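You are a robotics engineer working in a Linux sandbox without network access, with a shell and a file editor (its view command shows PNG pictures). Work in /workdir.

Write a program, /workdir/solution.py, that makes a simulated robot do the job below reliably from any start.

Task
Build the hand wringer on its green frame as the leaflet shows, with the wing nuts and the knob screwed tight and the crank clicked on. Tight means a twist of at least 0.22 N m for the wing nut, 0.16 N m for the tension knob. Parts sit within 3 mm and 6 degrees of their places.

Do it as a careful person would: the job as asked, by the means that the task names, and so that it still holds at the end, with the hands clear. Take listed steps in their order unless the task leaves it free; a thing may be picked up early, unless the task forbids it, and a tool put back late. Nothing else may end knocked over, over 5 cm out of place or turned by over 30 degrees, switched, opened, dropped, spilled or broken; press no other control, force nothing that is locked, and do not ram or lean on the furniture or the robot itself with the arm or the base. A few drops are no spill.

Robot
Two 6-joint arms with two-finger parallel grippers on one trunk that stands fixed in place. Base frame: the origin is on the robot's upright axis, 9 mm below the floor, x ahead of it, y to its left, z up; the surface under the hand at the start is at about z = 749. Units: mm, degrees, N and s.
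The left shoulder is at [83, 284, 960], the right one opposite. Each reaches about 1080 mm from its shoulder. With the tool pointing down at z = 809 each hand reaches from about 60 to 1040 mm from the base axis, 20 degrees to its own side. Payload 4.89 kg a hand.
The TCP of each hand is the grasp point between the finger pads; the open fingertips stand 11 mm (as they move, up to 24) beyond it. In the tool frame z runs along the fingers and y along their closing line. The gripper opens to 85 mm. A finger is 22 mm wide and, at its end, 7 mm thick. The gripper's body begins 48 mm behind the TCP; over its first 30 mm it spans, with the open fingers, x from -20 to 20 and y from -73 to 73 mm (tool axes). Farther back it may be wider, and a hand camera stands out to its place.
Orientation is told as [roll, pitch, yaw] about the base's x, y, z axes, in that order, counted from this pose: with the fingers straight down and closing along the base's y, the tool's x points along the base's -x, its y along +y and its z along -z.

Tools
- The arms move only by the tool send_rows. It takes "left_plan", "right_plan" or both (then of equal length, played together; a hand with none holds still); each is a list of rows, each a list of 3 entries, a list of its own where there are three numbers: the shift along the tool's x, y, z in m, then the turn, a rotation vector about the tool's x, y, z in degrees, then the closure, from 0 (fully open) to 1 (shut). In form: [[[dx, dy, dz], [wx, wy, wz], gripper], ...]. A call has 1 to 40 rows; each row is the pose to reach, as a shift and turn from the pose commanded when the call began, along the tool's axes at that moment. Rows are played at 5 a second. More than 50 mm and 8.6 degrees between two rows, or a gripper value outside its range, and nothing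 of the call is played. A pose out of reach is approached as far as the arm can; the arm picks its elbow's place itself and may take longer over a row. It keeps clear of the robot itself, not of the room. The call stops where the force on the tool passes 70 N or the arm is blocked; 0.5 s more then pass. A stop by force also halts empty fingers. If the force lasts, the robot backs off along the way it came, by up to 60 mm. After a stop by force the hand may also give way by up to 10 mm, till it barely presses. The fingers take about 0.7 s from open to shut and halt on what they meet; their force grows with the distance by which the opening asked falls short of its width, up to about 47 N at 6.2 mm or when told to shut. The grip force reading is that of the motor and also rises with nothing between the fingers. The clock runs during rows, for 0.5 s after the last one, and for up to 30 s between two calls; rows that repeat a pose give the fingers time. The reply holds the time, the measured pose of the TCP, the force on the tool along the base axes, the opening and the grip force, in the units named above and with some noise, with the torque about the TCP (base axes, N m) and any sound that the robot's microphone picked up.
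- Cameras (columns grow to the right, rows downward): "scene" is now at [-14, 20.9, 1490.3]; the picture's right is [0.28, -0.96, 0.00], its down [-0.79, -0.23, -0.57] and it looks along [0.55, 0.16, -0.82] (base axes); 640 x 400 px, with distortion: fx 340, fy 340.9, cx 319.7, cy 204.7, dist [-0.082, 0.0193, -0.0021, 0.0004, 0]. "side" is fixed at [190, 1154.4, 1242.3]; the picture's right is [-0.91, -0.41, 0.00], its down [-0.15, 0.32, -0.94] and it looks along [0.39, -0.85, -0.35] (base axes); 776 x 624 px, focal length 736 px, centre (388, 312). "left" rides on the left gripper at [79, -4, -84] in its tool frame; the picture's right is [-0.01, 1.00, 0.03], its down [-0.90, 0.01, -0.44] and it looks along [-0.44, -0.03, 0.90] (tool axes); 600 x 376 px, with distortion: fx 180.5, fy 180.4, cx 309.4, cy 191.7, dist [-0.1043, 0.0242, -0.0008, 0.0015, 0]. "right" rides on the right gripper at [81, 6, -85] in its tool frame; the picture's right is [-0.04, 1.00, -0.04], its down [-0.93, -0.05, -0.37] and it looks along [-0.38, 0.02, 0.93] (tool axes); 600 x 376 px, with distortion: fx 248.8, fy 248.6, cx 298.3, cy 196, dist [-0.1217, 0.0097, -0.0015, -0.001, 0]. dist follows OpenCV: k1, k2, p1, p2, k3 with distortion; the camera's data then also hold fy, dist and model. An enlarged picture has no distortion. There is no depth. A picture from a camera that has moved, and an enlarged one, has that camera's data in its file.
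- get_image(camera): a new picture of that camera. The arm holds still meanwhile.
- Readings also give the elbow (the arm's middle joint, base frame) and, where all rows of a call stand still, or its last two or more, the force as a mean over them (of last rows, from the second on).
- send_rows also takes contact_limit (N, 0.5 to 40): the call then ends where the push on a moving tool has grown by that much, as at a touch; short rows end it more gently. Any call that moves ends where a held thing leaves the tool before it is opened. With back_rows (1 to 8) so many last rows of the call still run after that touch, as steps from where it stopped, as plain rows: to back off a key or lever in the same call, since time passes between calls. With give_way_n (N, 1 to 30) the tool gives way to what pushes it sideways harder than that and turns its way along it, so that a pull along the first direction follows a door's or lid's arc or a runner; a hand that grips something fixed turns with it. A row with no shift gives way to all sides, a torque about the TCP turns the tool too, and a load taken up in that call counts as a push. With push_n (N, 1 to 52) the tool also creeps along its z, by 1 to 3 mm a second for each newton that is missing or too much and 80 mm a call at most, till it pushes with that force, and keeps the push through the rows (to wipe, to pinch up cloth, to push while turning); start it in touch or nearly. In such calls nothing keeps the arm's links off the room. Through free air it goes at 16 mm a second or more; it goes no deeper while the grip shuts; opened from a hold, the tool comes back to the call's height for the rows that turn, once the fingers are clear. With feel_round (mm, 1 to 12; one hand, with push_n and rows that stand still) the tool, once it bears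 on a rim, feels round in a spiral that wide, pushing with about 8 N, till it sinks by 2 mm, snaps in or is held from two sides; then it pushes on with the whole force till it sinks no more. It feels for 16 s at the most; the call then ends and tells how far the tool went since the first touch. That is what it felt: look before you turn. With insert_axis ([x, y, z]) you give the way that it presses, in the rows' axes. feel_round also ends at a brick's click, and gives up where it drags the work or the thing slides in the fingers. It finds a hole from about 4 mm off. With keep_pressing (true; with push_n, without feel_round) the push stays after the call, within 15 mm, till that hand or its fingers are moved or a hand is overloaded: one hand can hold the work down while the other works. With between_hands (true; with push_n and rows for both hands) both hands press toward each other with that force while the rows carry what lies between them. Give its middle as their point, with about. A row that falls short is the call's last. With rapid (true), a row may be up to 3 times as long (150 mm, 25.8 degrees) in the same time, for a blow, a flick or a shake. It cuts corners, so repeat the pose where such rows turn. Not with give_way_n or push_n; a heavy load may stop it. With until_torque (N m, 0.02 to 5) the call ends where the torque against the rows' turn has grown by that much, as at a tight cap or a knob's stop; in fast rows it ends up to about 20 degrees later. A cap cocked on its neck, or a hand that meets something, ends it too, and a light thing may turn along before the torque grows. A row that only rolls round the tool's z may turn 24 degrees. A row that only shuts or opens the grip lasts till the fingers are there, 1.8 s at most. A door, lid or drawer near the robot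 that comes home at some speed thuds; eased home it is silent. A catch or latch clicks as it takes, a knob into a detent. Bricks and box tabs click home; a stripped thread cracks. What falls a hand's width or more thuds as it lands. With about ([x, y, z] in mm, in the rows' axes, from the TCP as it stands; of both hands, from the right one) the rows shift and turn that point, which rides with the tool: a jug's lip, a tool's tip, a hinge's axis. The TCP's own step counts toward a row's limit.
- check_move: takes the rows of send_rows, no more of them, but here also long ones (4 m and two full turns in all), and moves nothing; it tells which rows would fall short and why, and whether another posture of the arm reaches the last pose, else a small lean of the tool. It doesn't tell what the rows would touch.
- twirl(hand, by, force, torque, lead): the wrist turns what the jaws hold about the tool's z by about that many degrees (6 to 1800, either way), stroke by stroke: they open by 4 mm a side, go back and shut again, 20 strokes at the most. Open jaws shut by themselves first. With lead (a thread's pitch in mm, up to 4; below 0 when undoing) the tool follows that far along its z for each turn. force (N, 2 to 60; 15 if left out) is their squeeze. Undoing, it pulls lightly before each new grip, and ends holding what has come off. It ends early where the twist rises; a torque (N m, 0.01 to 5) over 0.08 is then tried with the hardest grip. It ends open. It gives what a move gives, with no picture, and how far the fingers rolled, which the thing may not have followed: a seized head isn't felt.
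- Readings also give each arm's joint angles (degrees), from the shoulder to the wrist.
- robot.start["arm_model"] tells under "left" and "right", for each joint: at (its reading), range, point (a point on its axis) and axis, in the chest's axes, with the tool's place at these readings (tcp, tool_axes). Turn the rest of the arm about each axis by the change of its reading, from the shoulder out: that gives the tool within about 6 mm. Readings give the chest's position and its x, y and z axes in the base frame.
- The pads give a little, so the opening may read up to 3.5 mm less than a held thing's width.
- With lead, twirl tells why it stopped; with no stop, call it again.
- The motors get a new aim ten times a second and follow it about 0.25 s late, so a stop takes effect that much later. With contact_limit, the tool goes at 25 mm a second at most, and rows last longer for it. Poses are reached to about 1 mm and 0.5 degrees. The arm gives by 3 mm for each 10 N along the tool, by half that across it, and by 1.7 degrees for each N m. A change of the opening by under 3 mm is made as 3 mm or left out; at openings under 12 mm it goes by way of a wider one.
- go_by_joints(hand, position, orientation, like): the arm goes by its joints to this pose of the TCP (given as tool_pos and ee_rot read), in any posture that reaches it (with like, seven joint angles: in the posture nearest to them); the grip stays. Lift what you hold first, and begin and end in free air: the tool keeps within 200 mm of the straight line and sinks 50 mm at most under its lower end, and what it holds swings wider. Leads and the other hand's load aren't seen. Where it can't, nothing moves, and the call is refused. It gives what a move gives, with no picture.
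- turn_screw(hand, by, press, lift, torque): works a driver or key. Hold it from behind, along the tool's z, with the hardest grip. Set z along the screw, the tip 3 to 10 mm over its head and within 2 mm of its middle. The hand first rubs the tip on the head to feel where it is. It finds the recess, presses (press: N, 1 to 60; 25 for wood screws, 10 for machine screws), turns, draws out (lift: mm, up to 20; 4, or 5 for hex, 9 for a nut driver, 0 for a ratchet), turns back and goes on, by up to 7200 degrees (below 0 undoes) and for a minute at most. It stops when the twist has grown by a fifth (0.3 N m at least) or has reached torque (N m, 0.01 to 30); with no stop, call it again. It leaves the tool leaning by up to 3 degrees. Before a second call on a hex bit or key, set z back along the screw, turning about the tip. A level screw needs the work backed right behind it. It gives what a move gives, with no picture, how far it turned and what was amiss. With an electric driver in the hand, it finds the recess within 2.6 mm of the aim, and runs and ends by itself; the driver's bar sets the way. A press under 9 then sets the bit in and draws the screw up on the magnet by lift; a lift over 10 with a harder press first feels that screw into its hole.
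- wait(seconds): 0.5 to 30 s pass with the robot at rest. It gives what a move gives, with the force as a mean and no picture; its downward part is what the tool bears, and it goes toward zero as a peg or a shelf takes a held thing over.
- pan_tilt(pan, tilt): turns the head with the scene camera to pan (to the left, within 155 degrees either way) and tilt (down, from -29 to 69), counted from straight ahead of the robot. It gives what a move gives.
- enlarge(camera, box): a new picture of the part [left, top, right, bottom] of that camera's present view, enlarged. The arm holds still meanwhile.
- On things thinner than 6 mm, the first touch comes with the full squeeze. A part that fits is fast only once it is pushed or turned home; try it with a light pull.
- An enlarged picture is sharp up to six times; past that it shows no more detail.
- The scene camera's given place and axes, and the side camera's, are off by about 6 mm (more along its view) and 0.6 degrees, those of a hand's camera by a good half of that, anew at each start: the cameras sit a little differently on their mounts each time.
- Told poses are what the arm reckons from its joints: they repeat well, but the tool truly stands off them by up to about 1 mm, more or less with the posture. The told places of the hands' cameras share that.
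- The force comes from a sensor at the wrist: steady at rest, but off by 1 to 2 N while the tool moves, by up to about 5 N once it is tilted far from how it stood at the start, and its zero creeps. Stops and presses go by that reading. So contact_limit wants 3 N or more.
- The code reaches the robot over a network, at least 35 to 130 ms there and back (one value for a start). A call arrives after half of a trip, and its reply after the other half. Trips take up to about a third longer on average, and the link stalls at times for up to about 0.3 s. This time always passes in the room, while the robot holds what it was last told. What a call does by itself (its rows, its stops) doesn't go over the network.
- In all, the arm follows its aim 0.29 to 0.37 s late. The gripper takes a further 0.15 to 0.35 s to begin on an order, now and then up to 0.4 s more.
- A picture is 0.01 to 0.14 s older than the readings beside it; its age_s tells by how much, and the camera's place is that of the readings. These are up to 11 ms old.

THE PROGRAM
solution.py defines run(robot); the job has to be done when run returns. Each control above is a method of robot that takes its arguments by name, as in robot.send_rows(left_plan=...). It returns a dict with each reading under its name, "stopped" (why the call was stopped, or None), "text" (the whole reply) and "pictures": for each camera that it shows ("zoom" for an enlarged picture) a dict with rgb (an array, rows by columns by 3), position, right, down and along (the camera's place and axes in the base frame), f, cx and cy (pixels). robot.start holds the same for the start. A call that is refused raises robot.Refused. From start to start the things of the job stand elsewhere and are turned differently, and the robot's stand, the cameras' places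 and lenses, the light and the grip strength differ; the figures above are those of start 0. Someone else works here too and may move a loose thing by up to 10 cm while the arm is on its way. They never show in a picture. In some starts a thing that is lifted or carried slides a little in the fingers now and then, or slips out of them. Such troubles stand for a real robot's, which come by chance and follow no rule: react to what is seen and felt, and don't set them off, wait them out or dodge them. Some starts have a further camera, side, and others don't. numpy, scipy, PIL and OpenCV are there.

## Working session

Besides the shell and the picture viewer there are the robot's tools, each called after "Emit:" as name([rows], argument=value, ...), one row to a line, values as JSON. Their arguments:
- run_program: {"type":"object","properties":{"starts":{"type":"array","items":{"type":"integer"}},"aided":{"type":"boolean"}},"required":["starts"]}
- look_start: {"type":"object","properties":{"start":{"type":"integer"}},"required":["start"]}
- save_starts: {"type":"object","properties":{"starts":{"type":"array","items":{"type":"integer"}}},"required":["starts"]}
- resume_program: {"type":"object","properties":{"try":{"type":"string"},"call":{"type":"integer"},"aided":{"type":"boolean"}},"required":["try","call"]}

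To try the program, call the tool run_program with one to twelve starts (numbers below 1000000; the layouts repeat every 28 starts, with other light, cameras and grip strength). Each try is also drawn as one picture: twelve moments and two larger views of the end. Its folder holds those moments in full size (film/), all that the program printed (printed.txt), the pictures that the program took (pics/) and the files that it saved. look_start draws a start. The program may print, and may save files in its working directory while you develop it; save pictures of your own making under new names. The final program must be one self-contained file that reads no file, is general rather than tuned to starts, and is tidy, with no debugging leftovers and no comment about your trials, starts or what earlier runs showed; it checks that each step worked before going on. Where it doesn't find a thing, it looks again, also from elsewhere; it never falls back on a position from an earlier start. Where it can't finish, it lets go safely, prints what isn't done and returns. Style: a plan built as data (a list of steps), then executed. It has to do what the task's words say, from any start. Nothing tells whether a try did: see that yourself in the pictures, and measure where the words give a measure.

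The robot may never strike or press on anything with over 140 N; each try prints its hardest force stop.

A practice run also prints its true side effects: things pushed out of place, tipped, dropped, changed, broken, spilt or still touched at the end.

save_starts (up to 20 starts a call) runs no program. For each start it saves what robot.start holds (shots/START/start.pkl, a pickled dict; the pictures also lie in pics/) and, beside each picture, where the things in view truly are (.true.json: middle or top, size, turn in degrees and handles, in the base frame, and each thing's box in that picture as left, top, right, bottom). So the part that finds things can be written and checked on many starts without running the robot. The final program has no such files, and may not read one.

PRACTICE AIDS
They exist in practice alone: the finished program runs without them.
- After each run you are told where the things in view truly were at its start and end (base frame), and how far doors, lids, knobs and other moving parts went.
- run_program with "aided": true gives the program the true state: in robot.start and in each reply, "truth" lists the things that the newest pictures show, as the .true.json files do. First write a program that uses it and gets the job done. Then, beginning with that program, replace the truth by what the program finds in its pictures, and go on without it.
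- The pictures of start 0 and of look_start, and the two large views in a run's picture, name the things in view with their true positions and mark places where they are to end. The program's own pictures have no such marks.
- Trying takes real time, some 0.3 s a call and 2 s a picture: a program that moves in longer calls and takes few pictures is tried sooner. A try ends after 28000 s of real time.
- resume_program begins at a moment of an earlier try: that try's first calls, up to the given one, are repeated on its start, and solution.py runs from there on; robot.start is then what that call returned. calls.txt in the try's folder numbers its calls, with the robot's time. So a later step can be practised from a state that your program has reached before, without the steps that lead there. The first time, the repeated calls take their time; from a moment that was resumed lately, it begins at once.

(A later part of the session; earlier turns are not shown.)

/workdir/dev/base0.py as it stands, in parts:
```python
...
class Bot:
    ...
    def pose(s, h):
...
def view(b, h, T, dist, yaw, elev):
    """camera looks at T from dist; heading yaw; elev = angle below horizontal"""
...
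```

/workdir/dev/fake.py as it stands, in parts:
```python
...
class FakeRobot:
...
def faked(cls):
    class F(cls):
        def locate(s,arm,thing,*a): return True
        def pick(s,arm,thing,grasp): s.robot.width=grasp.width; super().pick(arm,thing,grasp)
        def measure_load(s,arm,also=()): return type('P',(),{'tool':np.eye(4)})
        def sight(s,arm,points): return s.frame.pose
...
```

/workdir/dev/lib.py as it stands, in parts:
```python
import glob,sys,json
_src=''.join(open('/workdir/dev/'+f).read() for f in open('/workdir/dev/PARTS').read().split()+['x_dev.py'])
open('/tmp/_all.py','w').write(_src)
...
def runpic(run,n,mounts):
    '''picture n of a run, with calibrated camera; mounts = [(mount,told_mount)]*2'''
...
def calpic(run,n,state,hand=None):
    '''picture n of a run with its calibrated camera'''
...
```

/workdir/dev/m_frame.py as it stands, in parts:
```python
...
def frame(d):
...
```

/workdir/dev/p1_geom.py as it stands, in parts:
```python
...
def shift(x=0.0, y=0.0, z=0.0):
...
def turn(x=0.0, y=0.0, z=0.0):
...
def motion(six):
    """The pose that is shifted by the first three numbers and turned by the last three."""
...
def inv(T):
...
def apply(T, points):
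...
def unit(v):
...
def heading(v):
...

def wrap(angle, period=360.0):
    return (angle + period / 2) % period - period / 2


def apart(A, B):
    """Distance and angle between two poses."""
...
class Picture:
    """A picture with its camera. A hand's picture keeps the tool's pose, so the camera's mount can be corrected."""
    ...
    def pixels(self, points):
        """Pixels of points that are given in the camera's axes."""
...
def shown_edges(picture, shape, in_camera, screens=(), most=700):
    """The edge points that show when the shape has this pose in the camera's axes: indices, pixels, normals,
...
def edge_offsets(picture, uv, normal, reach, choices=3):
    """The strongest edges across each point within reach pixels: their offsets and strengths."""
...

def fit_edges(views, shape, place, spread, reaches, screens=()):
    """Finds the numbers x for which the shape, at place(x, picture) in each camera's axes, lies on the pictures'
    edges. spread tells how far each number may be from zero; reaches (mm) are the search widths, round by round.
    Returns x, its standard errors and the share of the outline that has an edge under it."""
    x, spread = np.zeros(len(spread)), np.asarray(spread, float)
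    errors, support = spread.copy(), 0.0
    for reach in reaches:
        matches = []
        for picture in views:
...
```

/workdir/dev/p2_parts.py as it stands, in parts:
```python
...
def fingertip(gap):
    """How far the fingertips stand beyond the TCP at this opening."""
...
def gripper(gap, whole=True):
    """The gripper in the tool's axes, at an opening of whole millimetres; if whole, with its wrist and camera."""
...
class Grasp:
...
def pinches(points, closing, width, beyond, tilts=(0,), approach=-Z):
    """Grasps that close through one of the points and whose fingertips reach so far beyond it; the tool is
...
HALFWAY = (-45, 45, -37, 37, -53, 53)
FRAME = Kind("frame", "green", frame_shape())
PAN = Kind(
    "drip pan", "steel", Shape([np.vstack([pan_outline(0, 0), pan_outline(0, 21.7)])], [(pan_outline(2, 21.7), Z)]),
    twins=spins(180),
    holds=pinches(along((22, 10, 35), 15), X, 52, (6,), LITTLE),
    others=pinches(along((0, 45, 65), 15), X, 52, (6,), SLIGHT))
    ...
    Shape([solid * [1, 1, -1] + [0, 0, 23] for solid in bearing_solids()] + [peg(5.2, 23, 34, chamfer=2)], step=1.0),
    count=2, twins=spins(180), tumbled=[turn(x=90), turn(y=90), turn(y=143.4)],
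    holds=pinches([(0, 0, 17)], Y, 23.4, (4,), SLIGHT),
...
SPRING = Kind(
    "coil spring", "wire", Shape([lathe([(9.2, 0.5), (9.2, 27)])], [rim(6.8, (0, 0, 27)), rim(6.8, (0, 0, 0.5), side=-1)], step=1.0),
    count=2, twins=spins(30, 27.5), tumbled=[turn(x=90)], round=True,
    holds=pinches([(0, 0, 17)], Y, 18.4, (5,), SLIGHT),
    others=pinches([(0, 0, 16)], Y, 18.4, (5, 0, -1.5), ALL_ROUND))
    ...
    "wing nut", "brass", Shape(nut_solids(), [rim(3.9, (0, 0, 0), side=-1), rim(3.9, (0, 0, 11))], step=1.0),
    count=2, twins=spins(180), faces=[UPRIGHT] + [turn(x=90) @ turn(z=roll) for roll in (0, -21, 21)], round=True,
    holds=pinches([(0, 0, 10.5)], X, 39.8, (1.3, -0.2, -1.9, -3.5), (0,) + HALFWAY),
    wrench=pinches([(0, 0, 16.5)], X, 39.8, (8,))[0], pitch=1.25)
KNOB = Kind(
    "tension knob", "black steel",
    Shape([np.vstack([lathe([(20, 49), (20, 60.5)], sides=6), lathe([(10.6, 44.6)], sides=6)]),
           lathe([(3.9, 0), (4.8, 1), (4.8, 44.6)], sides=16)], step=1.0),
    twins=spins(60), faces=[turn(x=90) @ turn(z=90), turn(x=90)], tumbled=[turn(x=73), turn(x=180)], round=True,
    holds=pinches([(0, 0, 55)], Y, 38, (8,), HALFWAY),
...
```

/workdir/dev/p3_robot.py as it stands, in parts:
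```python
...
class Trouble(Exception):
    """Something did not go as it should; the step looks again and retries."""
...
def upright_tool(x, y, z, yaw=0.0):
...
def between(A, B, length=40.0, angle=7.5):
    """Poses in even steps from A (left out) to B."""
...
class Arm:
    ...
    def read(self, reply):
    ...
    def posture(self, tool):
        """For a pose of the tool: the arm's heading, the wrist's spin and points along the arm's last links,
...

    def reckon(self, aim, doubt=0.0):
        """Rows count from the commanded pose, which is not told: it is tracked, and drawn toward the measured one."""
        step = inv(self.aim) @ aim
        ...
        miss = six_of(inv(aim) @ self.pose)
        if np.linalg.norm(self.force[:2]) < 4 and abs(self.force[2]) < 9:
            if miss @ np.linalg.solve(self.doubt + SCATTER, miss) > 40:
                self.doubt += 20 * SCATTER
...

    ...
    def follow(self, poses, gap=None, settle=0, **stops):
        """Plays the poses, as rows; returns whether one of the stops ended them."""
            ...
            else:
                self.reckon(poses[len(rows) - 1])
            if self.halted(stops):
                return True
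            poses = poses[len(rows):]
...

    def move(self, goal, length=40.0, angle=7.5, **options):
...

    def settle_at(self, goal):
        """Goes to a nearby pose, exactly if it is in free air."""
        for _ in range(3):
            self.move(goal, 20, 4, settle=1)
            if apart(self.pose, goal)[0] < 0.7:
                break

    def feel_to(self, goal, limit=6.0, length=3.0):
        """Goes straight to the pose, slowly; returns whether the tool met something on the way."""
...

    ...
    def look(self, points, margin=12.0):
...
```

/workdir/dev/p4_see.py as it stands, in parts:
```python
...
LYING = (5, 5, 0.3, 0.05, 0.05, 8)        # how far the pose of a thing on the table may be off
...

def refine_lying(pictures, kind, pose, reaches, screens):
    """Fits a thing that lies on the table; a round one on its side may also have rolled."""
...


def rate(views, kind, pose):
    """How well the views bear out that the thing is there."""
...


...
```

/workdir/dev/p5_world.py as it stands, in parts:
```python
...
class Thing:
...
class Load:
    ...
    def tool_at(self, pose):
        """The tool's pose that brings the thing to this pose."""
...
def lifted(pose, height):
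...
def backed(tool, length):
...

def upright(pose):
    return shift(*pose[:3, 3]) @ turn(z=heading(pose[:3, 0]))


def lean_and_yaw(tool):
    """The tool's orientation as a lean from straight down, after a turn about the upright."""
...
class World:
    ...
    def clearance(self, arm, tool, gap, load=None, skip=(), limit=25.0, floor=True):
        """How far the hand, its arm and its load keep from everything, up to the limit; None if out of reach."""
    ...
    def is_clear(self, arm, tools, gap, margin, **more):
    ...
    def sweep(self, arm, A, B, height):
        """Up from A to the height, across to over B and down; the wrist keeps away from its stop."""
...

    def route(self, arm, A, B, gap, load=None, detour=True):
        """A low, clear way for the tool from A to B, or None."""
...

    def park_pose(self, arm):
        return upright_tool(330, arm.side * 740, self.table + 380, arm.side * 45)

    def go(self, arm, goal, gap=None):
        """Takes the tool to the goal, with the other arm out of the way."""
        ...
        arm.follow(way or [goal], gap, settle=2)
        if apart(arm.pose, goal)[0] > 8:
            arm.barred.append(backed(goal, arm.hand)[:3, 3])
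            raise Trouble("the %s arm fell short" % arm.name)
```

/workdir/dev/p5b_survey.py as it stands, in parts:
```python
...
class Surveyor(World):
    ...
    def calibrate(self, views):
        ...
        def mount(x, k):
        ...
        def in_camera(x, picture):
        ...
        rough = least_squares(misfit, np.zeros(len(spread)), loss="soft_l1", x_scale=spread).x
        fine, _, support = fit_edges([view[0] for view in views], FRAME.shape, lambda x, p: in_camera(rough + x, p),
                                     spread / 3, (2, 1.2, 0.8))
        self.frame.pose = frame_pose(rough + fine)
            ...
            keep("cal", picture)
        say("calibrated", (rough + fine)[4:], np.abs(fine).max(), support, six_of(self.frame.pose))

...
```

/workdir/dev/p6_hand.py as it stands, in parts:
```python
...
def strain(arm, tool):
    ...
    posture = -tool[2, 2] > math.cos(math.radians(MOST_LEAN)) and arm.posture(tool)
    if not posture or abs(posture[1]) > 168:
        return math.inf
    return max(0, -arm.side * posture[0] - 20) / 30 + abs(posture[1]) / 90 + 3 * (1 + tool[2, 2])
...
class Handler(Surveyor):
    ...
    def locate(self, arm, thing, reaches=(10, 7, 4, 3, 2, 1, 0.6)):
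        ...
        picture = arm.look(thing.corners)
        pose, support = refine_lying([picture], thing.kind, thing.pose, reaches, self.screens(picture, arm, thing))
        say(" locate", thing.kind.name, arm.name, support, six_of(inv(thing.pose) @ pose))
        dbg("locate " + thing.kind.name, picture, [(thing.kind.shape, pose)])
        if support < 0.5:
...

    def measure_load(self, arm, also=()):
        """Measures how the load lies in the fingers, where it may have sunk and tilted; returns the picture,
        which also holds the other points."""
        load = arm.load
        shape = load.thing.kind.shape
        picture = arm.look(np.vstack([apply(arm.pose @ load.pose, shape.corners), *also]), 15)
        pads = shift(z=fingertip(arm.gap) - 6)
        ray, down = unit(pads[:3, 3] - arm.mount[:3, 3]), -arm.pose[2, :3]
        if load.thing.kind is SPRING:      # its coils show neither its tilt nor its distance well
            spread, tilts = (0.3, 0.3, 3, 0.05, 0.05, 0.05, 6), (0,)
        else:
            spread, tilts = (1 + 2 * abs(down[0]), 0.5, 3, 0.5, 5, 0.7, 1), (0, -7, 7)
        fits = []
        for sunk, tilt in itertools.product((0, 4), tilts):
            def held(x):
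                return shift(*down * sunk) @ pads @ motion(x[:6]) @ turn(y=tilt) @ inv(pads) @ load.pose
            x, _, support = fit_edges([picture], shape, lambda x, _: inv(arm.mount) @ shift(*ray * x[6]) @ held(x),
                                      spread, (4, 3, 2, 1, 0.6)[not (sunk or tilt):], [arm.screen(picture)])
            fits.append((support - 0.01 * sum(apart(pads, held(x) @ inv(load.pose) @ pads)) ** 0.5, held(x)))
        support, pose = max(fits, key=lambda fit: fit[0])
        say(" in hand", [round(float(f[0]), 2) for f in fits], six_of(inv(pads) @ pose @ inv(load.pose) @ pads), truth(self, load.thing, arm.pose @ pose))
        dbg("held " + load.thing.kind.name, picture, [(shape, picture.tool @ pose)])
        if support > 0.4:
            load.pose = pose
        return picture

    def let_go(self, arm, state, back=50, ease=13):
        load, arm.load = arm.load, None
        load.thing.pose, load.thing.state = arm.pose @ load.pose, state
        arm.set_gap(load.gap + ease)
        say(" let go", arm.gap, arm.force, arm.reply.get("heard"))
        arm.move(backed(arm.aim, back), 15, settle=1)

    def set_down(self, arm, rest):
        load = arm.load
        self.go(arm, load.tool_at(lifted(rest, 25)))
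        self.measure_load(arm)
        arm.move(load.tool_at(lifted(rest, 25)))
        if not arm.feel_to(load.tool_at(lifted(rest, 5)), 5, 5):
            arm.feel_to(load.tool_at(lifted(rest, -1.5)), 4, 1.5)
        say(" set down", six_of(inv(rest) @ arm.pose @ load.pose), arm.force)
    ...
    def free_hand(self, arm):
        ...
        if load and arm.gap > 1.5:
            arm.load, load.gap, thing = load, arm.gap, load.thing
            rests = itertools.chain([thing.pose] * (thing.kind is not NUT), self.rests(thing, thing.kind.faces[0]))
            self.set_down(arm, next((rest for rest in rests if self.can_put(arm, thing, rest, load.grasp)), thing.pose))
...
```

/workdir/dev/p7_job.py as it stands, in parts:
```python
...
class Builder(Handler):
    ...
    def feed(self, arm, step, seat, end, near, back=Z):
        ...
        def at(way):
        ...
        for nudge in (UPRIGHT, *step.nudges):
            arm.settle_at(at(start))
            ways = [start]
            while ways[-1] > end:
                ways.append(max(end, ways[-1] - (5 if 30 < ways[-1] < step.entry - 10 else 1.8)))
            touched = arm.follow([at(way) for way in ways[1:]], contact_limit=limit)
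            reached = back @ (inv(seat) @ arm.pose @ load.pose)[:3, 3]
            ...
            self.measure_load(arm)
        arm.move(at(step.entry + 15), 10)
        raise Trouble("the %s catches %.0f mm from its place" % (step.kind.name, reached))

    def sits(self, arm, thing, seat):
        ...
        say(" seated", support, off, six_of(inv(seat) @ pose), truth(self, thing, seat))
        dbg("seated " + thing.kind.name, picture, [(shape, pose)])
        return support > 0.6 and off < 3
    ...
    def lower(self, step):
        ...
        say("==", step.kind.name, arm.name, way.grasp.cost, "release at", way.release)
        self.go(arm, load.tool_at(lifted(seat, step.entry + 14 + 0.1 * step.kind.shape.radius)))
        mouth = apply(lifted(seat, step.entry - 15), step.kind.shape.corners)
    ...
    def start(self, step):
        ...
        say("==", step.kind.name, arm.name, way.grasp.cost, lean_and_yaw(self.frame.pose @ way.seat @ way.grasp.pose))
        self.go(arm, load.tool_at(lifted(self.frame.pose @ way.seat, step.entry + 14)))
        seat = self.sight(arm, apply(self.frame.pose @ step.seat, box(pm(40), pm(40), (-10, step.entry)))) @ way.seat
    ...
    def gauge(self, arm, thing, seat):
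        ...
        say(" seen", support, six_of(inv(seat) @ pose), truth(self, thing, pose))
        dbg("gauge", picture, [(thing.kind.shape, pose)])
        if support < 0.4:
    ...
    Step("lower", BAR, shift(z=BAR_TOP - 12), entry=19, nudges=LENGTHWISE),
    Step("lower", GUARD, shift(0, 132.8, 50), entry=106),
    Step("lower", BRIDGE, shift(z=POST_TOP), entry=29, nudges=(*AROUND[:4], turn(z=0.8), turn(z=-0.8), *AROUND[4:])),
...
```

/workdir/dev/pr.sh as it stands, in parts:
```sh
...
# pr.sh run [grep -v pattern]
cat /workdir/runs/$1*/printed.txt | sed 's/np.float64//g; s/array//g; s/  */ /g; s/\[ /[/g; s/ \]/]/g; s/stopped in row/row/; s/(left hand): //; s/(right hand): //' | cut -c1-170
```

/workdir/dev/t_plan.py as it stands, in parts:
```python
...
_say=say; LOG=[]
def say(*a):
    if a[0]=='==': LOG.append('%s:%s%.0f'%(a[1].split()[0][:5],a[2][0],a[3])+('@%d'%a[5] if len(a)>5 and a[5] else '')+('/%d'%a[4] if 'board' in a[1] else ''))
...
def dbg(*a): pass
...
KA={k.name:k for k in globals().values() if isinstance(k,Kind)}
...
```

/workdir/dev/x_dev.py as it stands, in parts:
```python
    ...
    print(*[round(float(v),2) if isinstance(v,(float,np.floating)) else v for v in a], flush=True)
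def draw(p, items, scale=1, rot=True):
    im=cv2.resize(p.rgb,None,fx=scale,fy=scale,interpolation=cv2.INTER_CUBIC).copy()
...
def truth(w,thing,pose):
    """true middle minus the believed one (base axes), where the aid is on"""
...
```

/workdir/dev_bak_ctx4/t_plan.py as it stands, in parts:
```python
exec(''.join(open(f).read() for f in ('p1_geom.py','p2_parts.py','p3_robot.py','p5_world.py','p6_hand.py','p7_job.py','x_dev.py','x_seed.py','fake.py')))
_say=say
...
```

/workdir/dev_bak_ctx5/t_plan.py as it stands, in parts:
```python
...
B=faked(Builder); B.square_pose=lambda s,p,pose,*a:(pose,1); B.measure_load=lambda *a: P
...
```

```bash
cd /workdir/dev && cat > sub.py <<'EOF'
def sub(f,a,b):
    s=open(f).read(); assert s.count(a)==1,(f,s.count(a),a); open(f,'w').write(s.replace(a,b))
def cut(f,a,b,new):
    """replace from a up to (not including) b; b None = to the end"""
    s=open(f).read(); assert s.count(a)==1,(f,s.count(a),a); i=s.index(a); j=len(s) if b is None else s.index(b,i+1); open(f,'w').write(s[:i]+new+s[j:])
EOF
python3 - <<'EOF'
from sub import *
f='p1_geom.py'
cut(f,'def fit_edges(',None,'''def edge_matches(picture, shape, in_camera, reach, screens, most=700):
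    """For the shape's edge points: their indices, normals and which are on an outline; where the picture has edges
    across them within reach (mm), how far these are trusted, and the reach in pixels. None if the shape is hidden."""
    index, uv, normal, outline = shown_edges(picture, shape, in_camera, screens, most)
    if len(index) < 5:
        return None
    width = max(reach * picture.f[0] / np.median(apply(in_camera, shape.points[index])[:, 2]), 2.0)
    offset, strength = edge_offsets(picture, uv, normal, width)
    trust = np.clip((strength - 1.0) / np.where(outline, 9.0, 6.0)[:, None], 0, 1)
    return index, normal, outline, (uv * normal).sum(1)[:, None] + offset, trust, width


@dataclass
class Fit:
    x: np.ndarray
    support: float = 0.0      # the share of the outline that has an edge under it
    merit: float = 0.0        # how closely all its edges are met


def fit_edges(views, shape, place, spread, reaches, screens=(), start=0.0):
    """Finds the numbers x for which the shape, at place(x, picture) in each camera's axes, lies on the pictures'
    edges. spread tells how far each number may be from zero; reaches (mm) are the search widths, round by round."""
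    x, spread = np.zeros(len(spread)) + start, np.asarray(spread, float)
    for reach in reaches:
        matches = [(picture, edge_matches(picture, shape, place(x, picture), reach, screens)) for picture in views]
        matches = [(picture, *match) for picture, match in matches if match]
        for narrowing in (0.7, 0.5, 0.35, 0.3):
            lhs, rhs, held, shown = np.diag(1 / spread ** 2), -x / spread ** 2, np.zeros(2), np.full(2, 1e-9)
            for picture, index, normal, outline, found, trust, width in matches:
                def across(y):
                    return (picture.pixels(apply(place(y, picture), shape.points[index])) * normal).sum(1)
                now = across(x)
                slope = np.stack([(across(x + 0.01 * e) - now) / 0.01 for e in np.eye(len(x))], 1)
                miss = found - now[:, None]
                vote = trust * np.exp(-0.5 * (miss / max(width * narrowing, 0.7)) ** 2)
                pick = vote.argmax(1)[:, None]
                miss, vote = np.take_along_axis(miss, pick, 1)[:, 0], np.take_along_axis(vote, pick, 1)[:, 0]
                length = shape.weight[index]
                lhs += slope.T @ (slope * (0.5 * vote * length)[:, None])
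                rhs += slope.T @ (miss * 0.5 * vote * length)
                held += (length * outline * np.minimum(1, 3 * vote)) @ (np.abs(miss) < max(1.5, width / 2)), length @ np.sqrt(vote)
                shown += length @ outline, length.sum()
            x = x + np.linalg.solve(lhs, rhs)
    return Fit(x, *held / shown)


def shaken(fit, views, shape, place, spread, screens):
    """The best of a fit and of further fits from close by, as it may have caught on a neighbouring edge."""
    sizes = np.r_[[1.6] * 3, [min(8, 100 / shape.radius)] * 3, np.zeros(len(spread) - 6)]
    starts = [fit.x + sign * step for step in np.diag(sizes)[(np.array(spread) >= 1) & (sizes > 0)] for sign in (-1, 1)]
    return max([fit] + [fit_edges(views, shape, place, spread, (1.2, 0.8, 0.6), screens, start) for start in starts],
               key=lambda other: other.merit)


def refine(views, shape, pose, spread, reaches, screens=(), axes=None, shake=False):
    """The shape's pose fitted to the pictures, and the fit's support. The six spreads count about the shape's
    middle, along the given axes (those of the base if none are given)."""
    pivot = shift(*apply(pose, shape.centre))
    if axes is not None:
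        pivot[:3, :3] = axes[:3, :3]
    rest = inv(pivot) @ pose

    def place(x, picture):
        return inv(picture.pose) @ pivot @ motion(x) @ rest
    fit = fit_edges(views, shape, place, spread, reaches, screens)
    if shake:
        fit = shaken(fit, views, shape, place, spread, screens)
    return pivot @ motion(fit.x) @ rest, fit.support
''')
f='p5b_survey.py'
sub(f,'''        fine, _, support = fit_edges([view[0] for view in views], FRAME.shape, lambda x, p: in_camera(rough + x, p),
                                     spread / 3, (2, 1.2, 0.8))''','''        fine = fit_edges([view[0] for view in views], FRAME.shape, lambda x, p: in_camera(rough + x, p), spread / 3, (2, 1.2, 0.8)).x''')
sub(f,"np.abs(fine).max(), support,","np.abs(fine).max(),")
f='p4_see.py'
cut(f,'def refine_lying','def rate(','''def refine_lying(pictures, kind, pose, reaches, screens, shake=False):
    """Fits a thing that lies on the table; a round one on its side may also have rolled."""
    if kind.round and abs(pose[2, 2]) < 0.5:
        return refine(pictures, kind.shape, pose, (5, 5, 0.6, 8, 0.05, 8), reaches, screens, turn(z=heading(pose[:3, 2])), shake)
    return refine(pictures, kind.shape, pose, LYING, reaches, screens, upright(pose), shake)


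''')
f='p2_parts.py'
sub(f,'tumbled=[turn(x=90), turn(y=90), turn(y=143.4)]','tumbled=[turn(x=90), turn(y=90), turn(x=126), turn(y=143.4)]')
sub(f,'tumbled=[turn(x=73),','tumbled=[turn(x=74),')
sub(f,'''for roll in (0, -21, 21)], round=True,
    holds=pinches([(0, 0, 10.5)], X, 39.8, (1.3, -0.2, -1.9, -3.5), (0,) + HALFWAY),
''','''for roll in (0, -21, 21)],
    tumbled=[turn(x=125)], round=True,
    holds=pinches([(0, 0, 10.5)], X, 39.8, (1.3, -0.2, -1.9, -3.5), (0,) + HALFWAY),
    others=pinches([(0, 0, 15)], X, 39.8, (2.2, 1), (-118, 118)) + pinches([(0, 0, 16)], X, 39.8, (6,), (-90, 90)),
''')
f='p3_robot.py'
sub(f,'''        if np.linalg.norm(links[:, :2] - self.shoulder[:2] * [1, -1], axis=1).min() < 300 \\
                or any(np.linalg.norm(wrist - point) < 50 for point in self.barred):''','''        if np.linalg.norm(links[:, :2] - self.shoulder[:2] * [1, -1], axis=1).min() < 300:''')
sub(f,'''            else:
                self.reckon(poses[len(rows) - 1])
''','''            else:
                self.reckon(poses[len(rows) - 1], at_rest=len(rows) == len(poses))
''')
sub(f,'def reckon(self, aim, doubt=0.0):','def reckon(self, aim, doubt=0.0, at_rest=True):')
sub(f,'''        if np.linalg.norm(self.force[:2]) < 4''','''        if np.linalg.norm(miss[:3]) > 2: say("  MISS", self.robot._n, miss, at_rest, self.force, self.reply[self.name + "_joint angles"], self.reply["text"][:200] if np.linalg.norm(miss[:3]) > 6 else "")      # dev
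        if at_rest and np.linalg.norm(self.force[:2]) < 4''')
cut(f,'    def settle_at','    def feel_to','''    def settle_at(self, goal):
        """Goes gently to a nearby pose, exactly if it is in free air."""
        for _ in range(3):
            if self.move(goal, 5, 2, settle=1, contact_limit=12) or apart(self.pose, goal)[0] < 0.7:
                break

''')
f='p5_world.py'
sub(f,'''def upright(pose):
    return shift(*pose[:3, 3]) @ turn(z=heading(pose[:3, 0]))


''','')
sub('p1_geom.py','''def wrap(angle''','''def upright(pose):
    return shift(*pose[:3, 3]) @ turn(z=heading(pose[:3, 0]))


def wrap(angle''')
cut(f,'    def route(','    def park_pose','''    def straight_route(self, arm, A, B, gap, load):
        """A low, clear way for the tool up from A, straight across and down to B, or None."""
        room = [self.clearance(arm, T, gap, load) for T in (A, B)]
        if room[1] is None:
            return None
        room = [-99 if r is None else min(r - 1.5, 12) for r in room]
        low, high = sorted((A[2, 3], B[2, 3]))

        @functools.lru_cache(None)
        def free_above(end, height):
            return room[end] == -99 or self.is_clear(arm, [lifted((A, B)[end], height)], gap, min(room[end], 2.5), load=load)
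        for height in np.r_[np.arange(high, max(high + 1, self.table + 480), 30), np.arange(high - 50, low - 50, -50)]:
            rise, across, sink = self.sweep(arm, A, B, height)
            postures = [arm.posture(T) for T in across[1:]]
            spun = [posture[1] for posture in postures if posture]
            halves = [T for a, b in zip(across[:-1], across[1:]) for T in between(a, b, 21, 4.2)]
            if all(postures) and np.abs(spun).max() < 174 and (np.abs(np.diff(spun)) < 60).all() \\
                    and all(free_above(end, h) for end in (0, 1) for h in range(15, int(height - (A, B)[end][2, 3]) + 1, 15)) \\
                    and self.is_clear(arm, halves[:-1], gap, max(room) if len(across) > 3 else min(room), load=load):
                return rise + across[1:] + sink
        return None

    def route(self, arm, A, B, gap, load=None):
        """A clear way from A to B, if need be with a step away from the frame or round by the robot's side; or None."""
        way, outward = self.straight_route(arm, A, B, gap, load), self.frame.pose[:3, 0] if self.frame else X
        if way or arm.posture(B) is None:
            return way
        asides = [shift(*outward * length) @ T for length in (-35, 35, -70, 70) for T in (A, B)]
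        rounds = [upright_tool(x, arm.side * y, self.table + 350) for x, y in ((470, 250), (400, 60), (560, 480))]
        for via in asides[:4] + rounds + asides[4:]:
            first = self.is_clear(arm, [via], gap, 4, load=load) and self.straight_route(arm, A, via, gap, load)
            second = first and self.straight_route(arm, via, B, gap, load)
            if second:
                return first + second
        return None

''')
sub(f,'''        if apart(arm.pose, goal)[0] > 8:
''','''        if 3 < apart(arm.pose, goal)[0] < 60:
            arm.settle_at(goal)
        if apart(arm.pose, goal)[0] > 8:
''')
f='p6_hand.py'
sub(f,'''    if not posture or abs(posture[1]) > 168:
''','''    if not posture or abs(posture[1]) > 168 \\
            or any(np.linalg.norm(backed(tool, arm.hand)[:2, 3] - point[:2]) < 50 for point in arm.barred):
''')
sub(f,'''reaches, self.screens(picture, arm, thing))
''','''reaches, self.screens(picture, arm, thing), True)
''')
sub(f,'''        dbg("locate " + thing.kind.name, picture, [(thing.kind.shape, pose)])''','''        case("locate", self, arm, picture, thing, thing.pose, pose)''')
cut(f,'    def measure_load','    def let_go','''    def measure_load(self, arm, also=()):
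        """Measures how the load lies in the fingers, where it may have sunk and swung; returns the picture,
        which also holds the other points."""
        load = arm.load
        shape = load.thing.kind.shape
        picture = arm.look(np.vstack([apply(arm.pose @ load.pose, shape.corners), *also]), 15)
        screens = self.screens(picture, arm)
        pads = shift(z=fingertip(arm.gap) - 6)
        ray, down = unit(pads[:3, 3] - arm.mount[:3, 3]), -arm.pose[2, :3]
        if load.thing.kind is SPRING:      # its coils show neither a slight tilt nor its distance well
            spread, tilts = (0.3, 0.3, 3, 0.05, 0.05, 0.05, 6), (0,)
        else:
            spread, tilts = (1 + 2 * abs(down[0]), 0.5, 4, 0.5, 20, 0.7, 1), np.arange(-45, 46, min(5, 170 / shape.radius))

        def held(x):
            return pads @ motion(x[:6]) @ inv(pads) @ load.pose

        def place(x, _):
            return inv(arm.mount) @ shift(*ray * x[6]) @ held(x)

        def promise(x):
            match = edge_matches(picture, shape, place(x, picture), 1.2, screens[-1:], 200)
            return match[4].max(1).mean() if match else 0
        guesses = sorted((np.r_[down * sunk, 0, tilt, 0, 0] for sunk in (0, 3, 6, 9) for tilt in tilts), key=promise)[-4:]
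        fits = [fit_edges([picture], shape, place, spread, (3, 2, 1, 0.6), screens, x) for x in [0] + guesses]
        fit = max(fits, key=lambda fit: fit.merit + 0.03 * (fit is fits[0]))
        fit = shaken(fit, [picture], shape, place, spread, screens)
        say(" in hand", [round(float(f.merit), 2) for f in fits + [fit]], fit.support, fit.x, truth(self, load.thing, arm.pose @ held(fit.x)))
        case("held", self, arm, picture, load.thing, picture.tool @ load.pose, picture.tool @ held(fit.x))
        if fit.support > 0.45:
            load.pose = held(fit.x)
        return picture

    def bring(self, arm, pose):
        """Carries the load to this pose; a long one is first checked well above it, as its ends may have swung."""
        load = arm.load
        radius = load.thing.kind.shape.radius
        if radius > 45 and self.is_clear(arm, [load.tool_at(lifted(pose, 0.6 * radius))], arm.gap, 2, load=load):
            self.go(arm, load.tool_at(lifted(pose, 0.6 * radius)))
            self.measure_load(arm)
        if not self.is_clear(arm, [load.tool_at(pose)], arm.gap, 0.5):
            raise Trouble("the %s has slid too far in the fingers" % load.thing.kind.name)
        self.go(arm, load.tool_at(pose))

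''')
sub(f,'''        self.go(arm, load.tool_at(lifted(rest, 25)))
        self.measure_load(arm)
        arm.move(load.tool_at(lifted(rest, 25)))
''','''        self.bring(arm, lifted(rest, 25))
        self.measure_load(arm)
        arm.feel_to(load.tool_at(lifted(rest, 25)), 10, 5)
''')
sub(f,'''            arm.load, load.gap, thing = load, arm.gap, load.thing
''','''            arm.load, load.gap, load.grasp, thing = load, arm.gap, Grasp(inv(load.pose), arm.gap), load.thing
''')
f='p7_job.py'
sub(f,'''            arm.settle_at(at(start))
            ways = [start]
''','''            ways = [start]
''')
sub(f,'''            touched = arm.follow([at(way) for way in ways[1:]]''','''            if not self.is_clear(arm, [at(way) for way in ways[::4] if way > near], arm.gap, -1.0):
                break
            arm.settle_at(at(start))
            touched = arm.follow([at(way) for way in ways[1:]]''')
sub(f,'''        arm.move(at(step.entry + 15), 10)
        raise Trouble("the %s catches %.0f mm from its place" % (step.kind.name, reached))''','''        arm.move(shift(*seat[:3, :3] @ back * (step.entry + 15 - start)) @ arm.aim, 10)
        raise Trouble("the %s does not go in as it is held" % step.kind.name)''')
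sub(f,'self.go(arm, load.tool_at(lifted(seat, step.entry + 14 + 0.1 * step.kind.shape.radius)))','self.bring(arm, lifted(seat, step.entry + 15))')
sub(f,'self.go(arm, load.tool_at(lifted(self.frame.pose @ way.seat, step.entry + 14)))','self.bring(arm, lifted(self.frame.pose @ way.seat, step.entry + 15))')
sub(f,'shift(0, 132.8, 50)','shift(0, 133.3, 50)')
sub(f,'''        dbg("seated " + thing.kind.name, picture, [(shape, pose)])''','''        case("seated", self, arm, picture, thing, seat, pose)''')
sub(f,'''        dbg("gauge", picture, [(thing.kind.shape, pose)])''','''        case("gauge", self, arm, picture, thing, thing.pose, pose)''')
f='x_dev.py'
cut(f,'def say(','def draw(','''import builtins
def say(*a):
    a=[round(float(v),2) if isinstance(v,(float,np.floating)) else v for v in a]
    if os.environ.get('OFFLINE'): builtins.print(*a)
    else:
        with open('log.txt','a') as f: builtins.print(*a,file=f)
def print(*a,**k):
    builtins.print(*a,**k)
    if not os.environ.get('OFFLINE'): say(*a)
def case(what,w,arm,p,thing,before,after):
    dbg(what+' '+thing.kind.name,p,[(thing.kind.shape,after)])
    with open('cases.pkl','ab') as f: pickle.dump(dict(what=what,n=w.robot._n,arm=arm.name,gap=arm.gap,cam=p.pose,tool=p.tool,kind=thing.kind.name,before=before,after=after,truth=w.robot._truth,things=[(t.kind.name,t.pose,t.state) for t in w.things if t is not thing]),f)
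''')
sub('lib.py','import glob,sys,json','import glob,sys,json,os\nos.environ["OFFLINE"]="1"')
open('lib.py','a').write('''KA={k.name:k for k in list(globals().values()) if isinstance(k,Kind)}
def cases(run):
    f=open(f'/workdir/runs/{run}/cases.pkl','rb')
    while True:
        try: c=pickle.load(f)
        except EOFError: return
        c['run']=run; yield c
def casepic(c):
    p=Picture(runpic(c['run'],c['n'],None),c['cam'],c['tool'])
    return p,[(KA[n].shape,T) for n,T,s in c['things'] if s!='held']+[(gripper(round(min(max(c['gap'],0),85)),False),c['tool'])]
''')
sub('pr.sh','printed.txt','log.txt')
EOF
cat > /tmp/t4.py <<'EOF'
exec(open('/workdir/dev/lib.py').read()); exec(open('/workdir/dev/fake.py').read())
case=lambda *a:None
for run,ns,hand in (('029_start30',(38,42,45),0),('029_start29',(38,42),1)):
    S=f'/workdir/runs/{run}/state_cal.pkl'
    st=pickle.load(open(S,'rb')); T=[p for n,p,s in st['things'] if n=='drip pan'][0]
    P=[calpic(run,n,S,hand) for n in ns]
    w=Builder(FakeRobot(0)); arm=w.arms[hand]; arm.mount=st['arms'][hand][0]; th=Thing(PAN,T)
    for p,gap in zip(P,(65,52,52)):
        arm.look=lambda *a:p; arm.gap=gap; arm.pose=p.tool; t=time.time()
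        if p in P[:2]: w.locate(arm,th); arm.load=Load(th,None,inv(p.tool)@th.pose)
        else: w.measure_load(arm)
        print(round(time.time()-t,2),th.centre)
EOF
python3 /tmp/t4.py; python3 t_plan.py ../runs/029_start*/state_cal.pkl
```

```text
 locate drip pan left 0.88 [ 1.86 -1.    0.03 -0.01  0.    0.03]
0.09 [656.27 209.98 751.15]
 locate drip pan left 0.87 [ 1.44  0.49  0.32  0.01 -0.   -0.06]
0.11 [654.79 210.35 751.47]
 in hand [0.37, 0.75, 0.75, 0.62, 0.66, 0.75] 0.73 [  0.99  -0.14   1.18   0.05 -29.01   0.09  -0.55] 
0.32 [654.79 210.35 751.47]
 locate drip pan right 0.91 [-1.28 -0.5   0.33  0.02 -0.    0.07]
0.08 [633.16 144.47 741.86]
 locate drip pan right 0.85 [-1.4  -0.73  0.19 -0.02 -0.    0.2 ]
0.08 [631.99 143.41 742.05]
029_start0 [] drip:l0 pale:l1@68 pale:r5@18 grey:l0 white:l0 dark:l0@14 dark:r0@12 coil:l0 coil:l0 press:l0 gear:l0 top:l0 wing:r4 wing:r4 tensi:r2 feed:r0/22 feed:l0/22 crank:r2 | 21 2087
029_start29 [] drip:r0 pale:r5@16 pale:l2@66 grey:l0 white:l0 dark:l0@14 dark:r2@16 coil:l0 coil:r0 press:r0 gear:l0 top:l0 wing:r5 wing:r4 tensi:r2 feed:l0/22 FAIL[lay the feed board: no hand gets to the place of the feed board] crank:r2 | 16 1987
029_start30 [] drip:l0 pale:l0@74 pale:l1@68 grey:l0 white:l0 dark:l0@14 (Rr) FAIL[lower the dark bearing block: no clear way for the right arm] coil:l0 coil:r1 press:l0 gear:l0 top:l0 wing:r4 wing:l5 tensi:l3 feed:r0/22 feed:l0/22 crank:r2 | 20 2036
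```

```bash
cd /workdir; ls dev; cat dev/PARTS; wc -l dev/p*.py dev/x_dev.py
```

```text
[ctx3] leaflet = A3 420x297 leaning back 30 deg (top 150 behind foot, 258 high); grid lines: x -201..201 step 67.2, from foot 8, 94.5, 182, 269 along slope. cradle = H: rails at y=+-55 (10 wide), x +-72, ~14 high; rollers 80 apart.
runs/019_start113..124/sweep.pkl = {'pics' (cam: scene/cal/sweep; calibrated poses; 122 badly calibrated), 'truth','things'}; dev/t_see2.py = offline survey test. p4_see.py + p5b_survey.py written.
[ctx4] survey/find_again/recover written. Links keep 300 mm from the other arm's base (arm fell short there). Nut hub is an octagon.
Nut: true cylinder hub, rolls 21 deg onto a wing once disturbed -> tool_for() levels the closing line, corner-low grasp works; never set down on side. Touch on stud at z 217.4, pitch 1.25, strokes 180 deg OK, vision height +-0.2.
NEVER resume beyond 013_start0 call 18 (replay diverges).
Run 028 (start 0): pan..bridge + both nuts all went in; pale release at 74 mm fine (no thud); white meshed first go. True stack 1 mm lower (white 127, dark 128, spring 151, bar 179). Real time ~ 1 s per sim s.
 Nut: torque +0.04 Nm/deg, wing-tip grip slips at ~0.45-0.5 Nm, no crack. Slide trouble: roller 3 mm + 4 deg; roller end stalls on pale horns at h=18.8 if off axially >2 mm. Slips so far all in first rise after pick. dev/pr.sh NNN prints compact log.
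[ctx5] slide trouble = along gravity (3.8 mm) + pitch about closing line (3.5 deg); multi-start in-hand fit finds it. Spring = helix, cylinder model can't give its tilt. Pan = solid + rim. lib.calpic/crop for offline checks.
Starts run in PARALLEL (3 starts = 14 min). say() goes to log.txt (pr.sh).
PARTS
base0.py
build.sh
dump.py
fake.py
frame_fit.pkl
lib.py
m_frame.py
m_grip.py
m_parts.py
m_sock.py
meas.py
mont.py
p1_geom.py
p2_parts.py
p3_robot.py
p4_see.py
p5_world.py
p5b_survey.py
p6_hand.py
p7_job.py
pr.sh
see1.sh
see2.sh
sub.py
t_cal.py
t_col.py
t_crop.py
t_ik.py
t_leaf.py
t_maps.py
t_plan.py
t_route.py
t_see0.py
t_see1.py
t_see2.py
t_show.py
t_x.py
tri.py
x_dev.py
x_exp1.py
x_exp2.py
x_exp3.py
x_seed.py
x_servo.py
x_sweep.py
p1_geom.py p2_parts.py p3_robot.py p4_see.py p5_world.py p5b_survey.py p6_hand.py p7_job.py
   341 dev/p1_geom.py
   240 dev/p2_parts.py
   185 dev/p3_robot.py
   221 dev/p4_see.py
   167 dev/p5_world.py
   178 dev/p5b_survey.py
   239 dev/p6_hand.py
   333 dev/p7_job.py
    76 dev/x_dev.py
  1980 total
```

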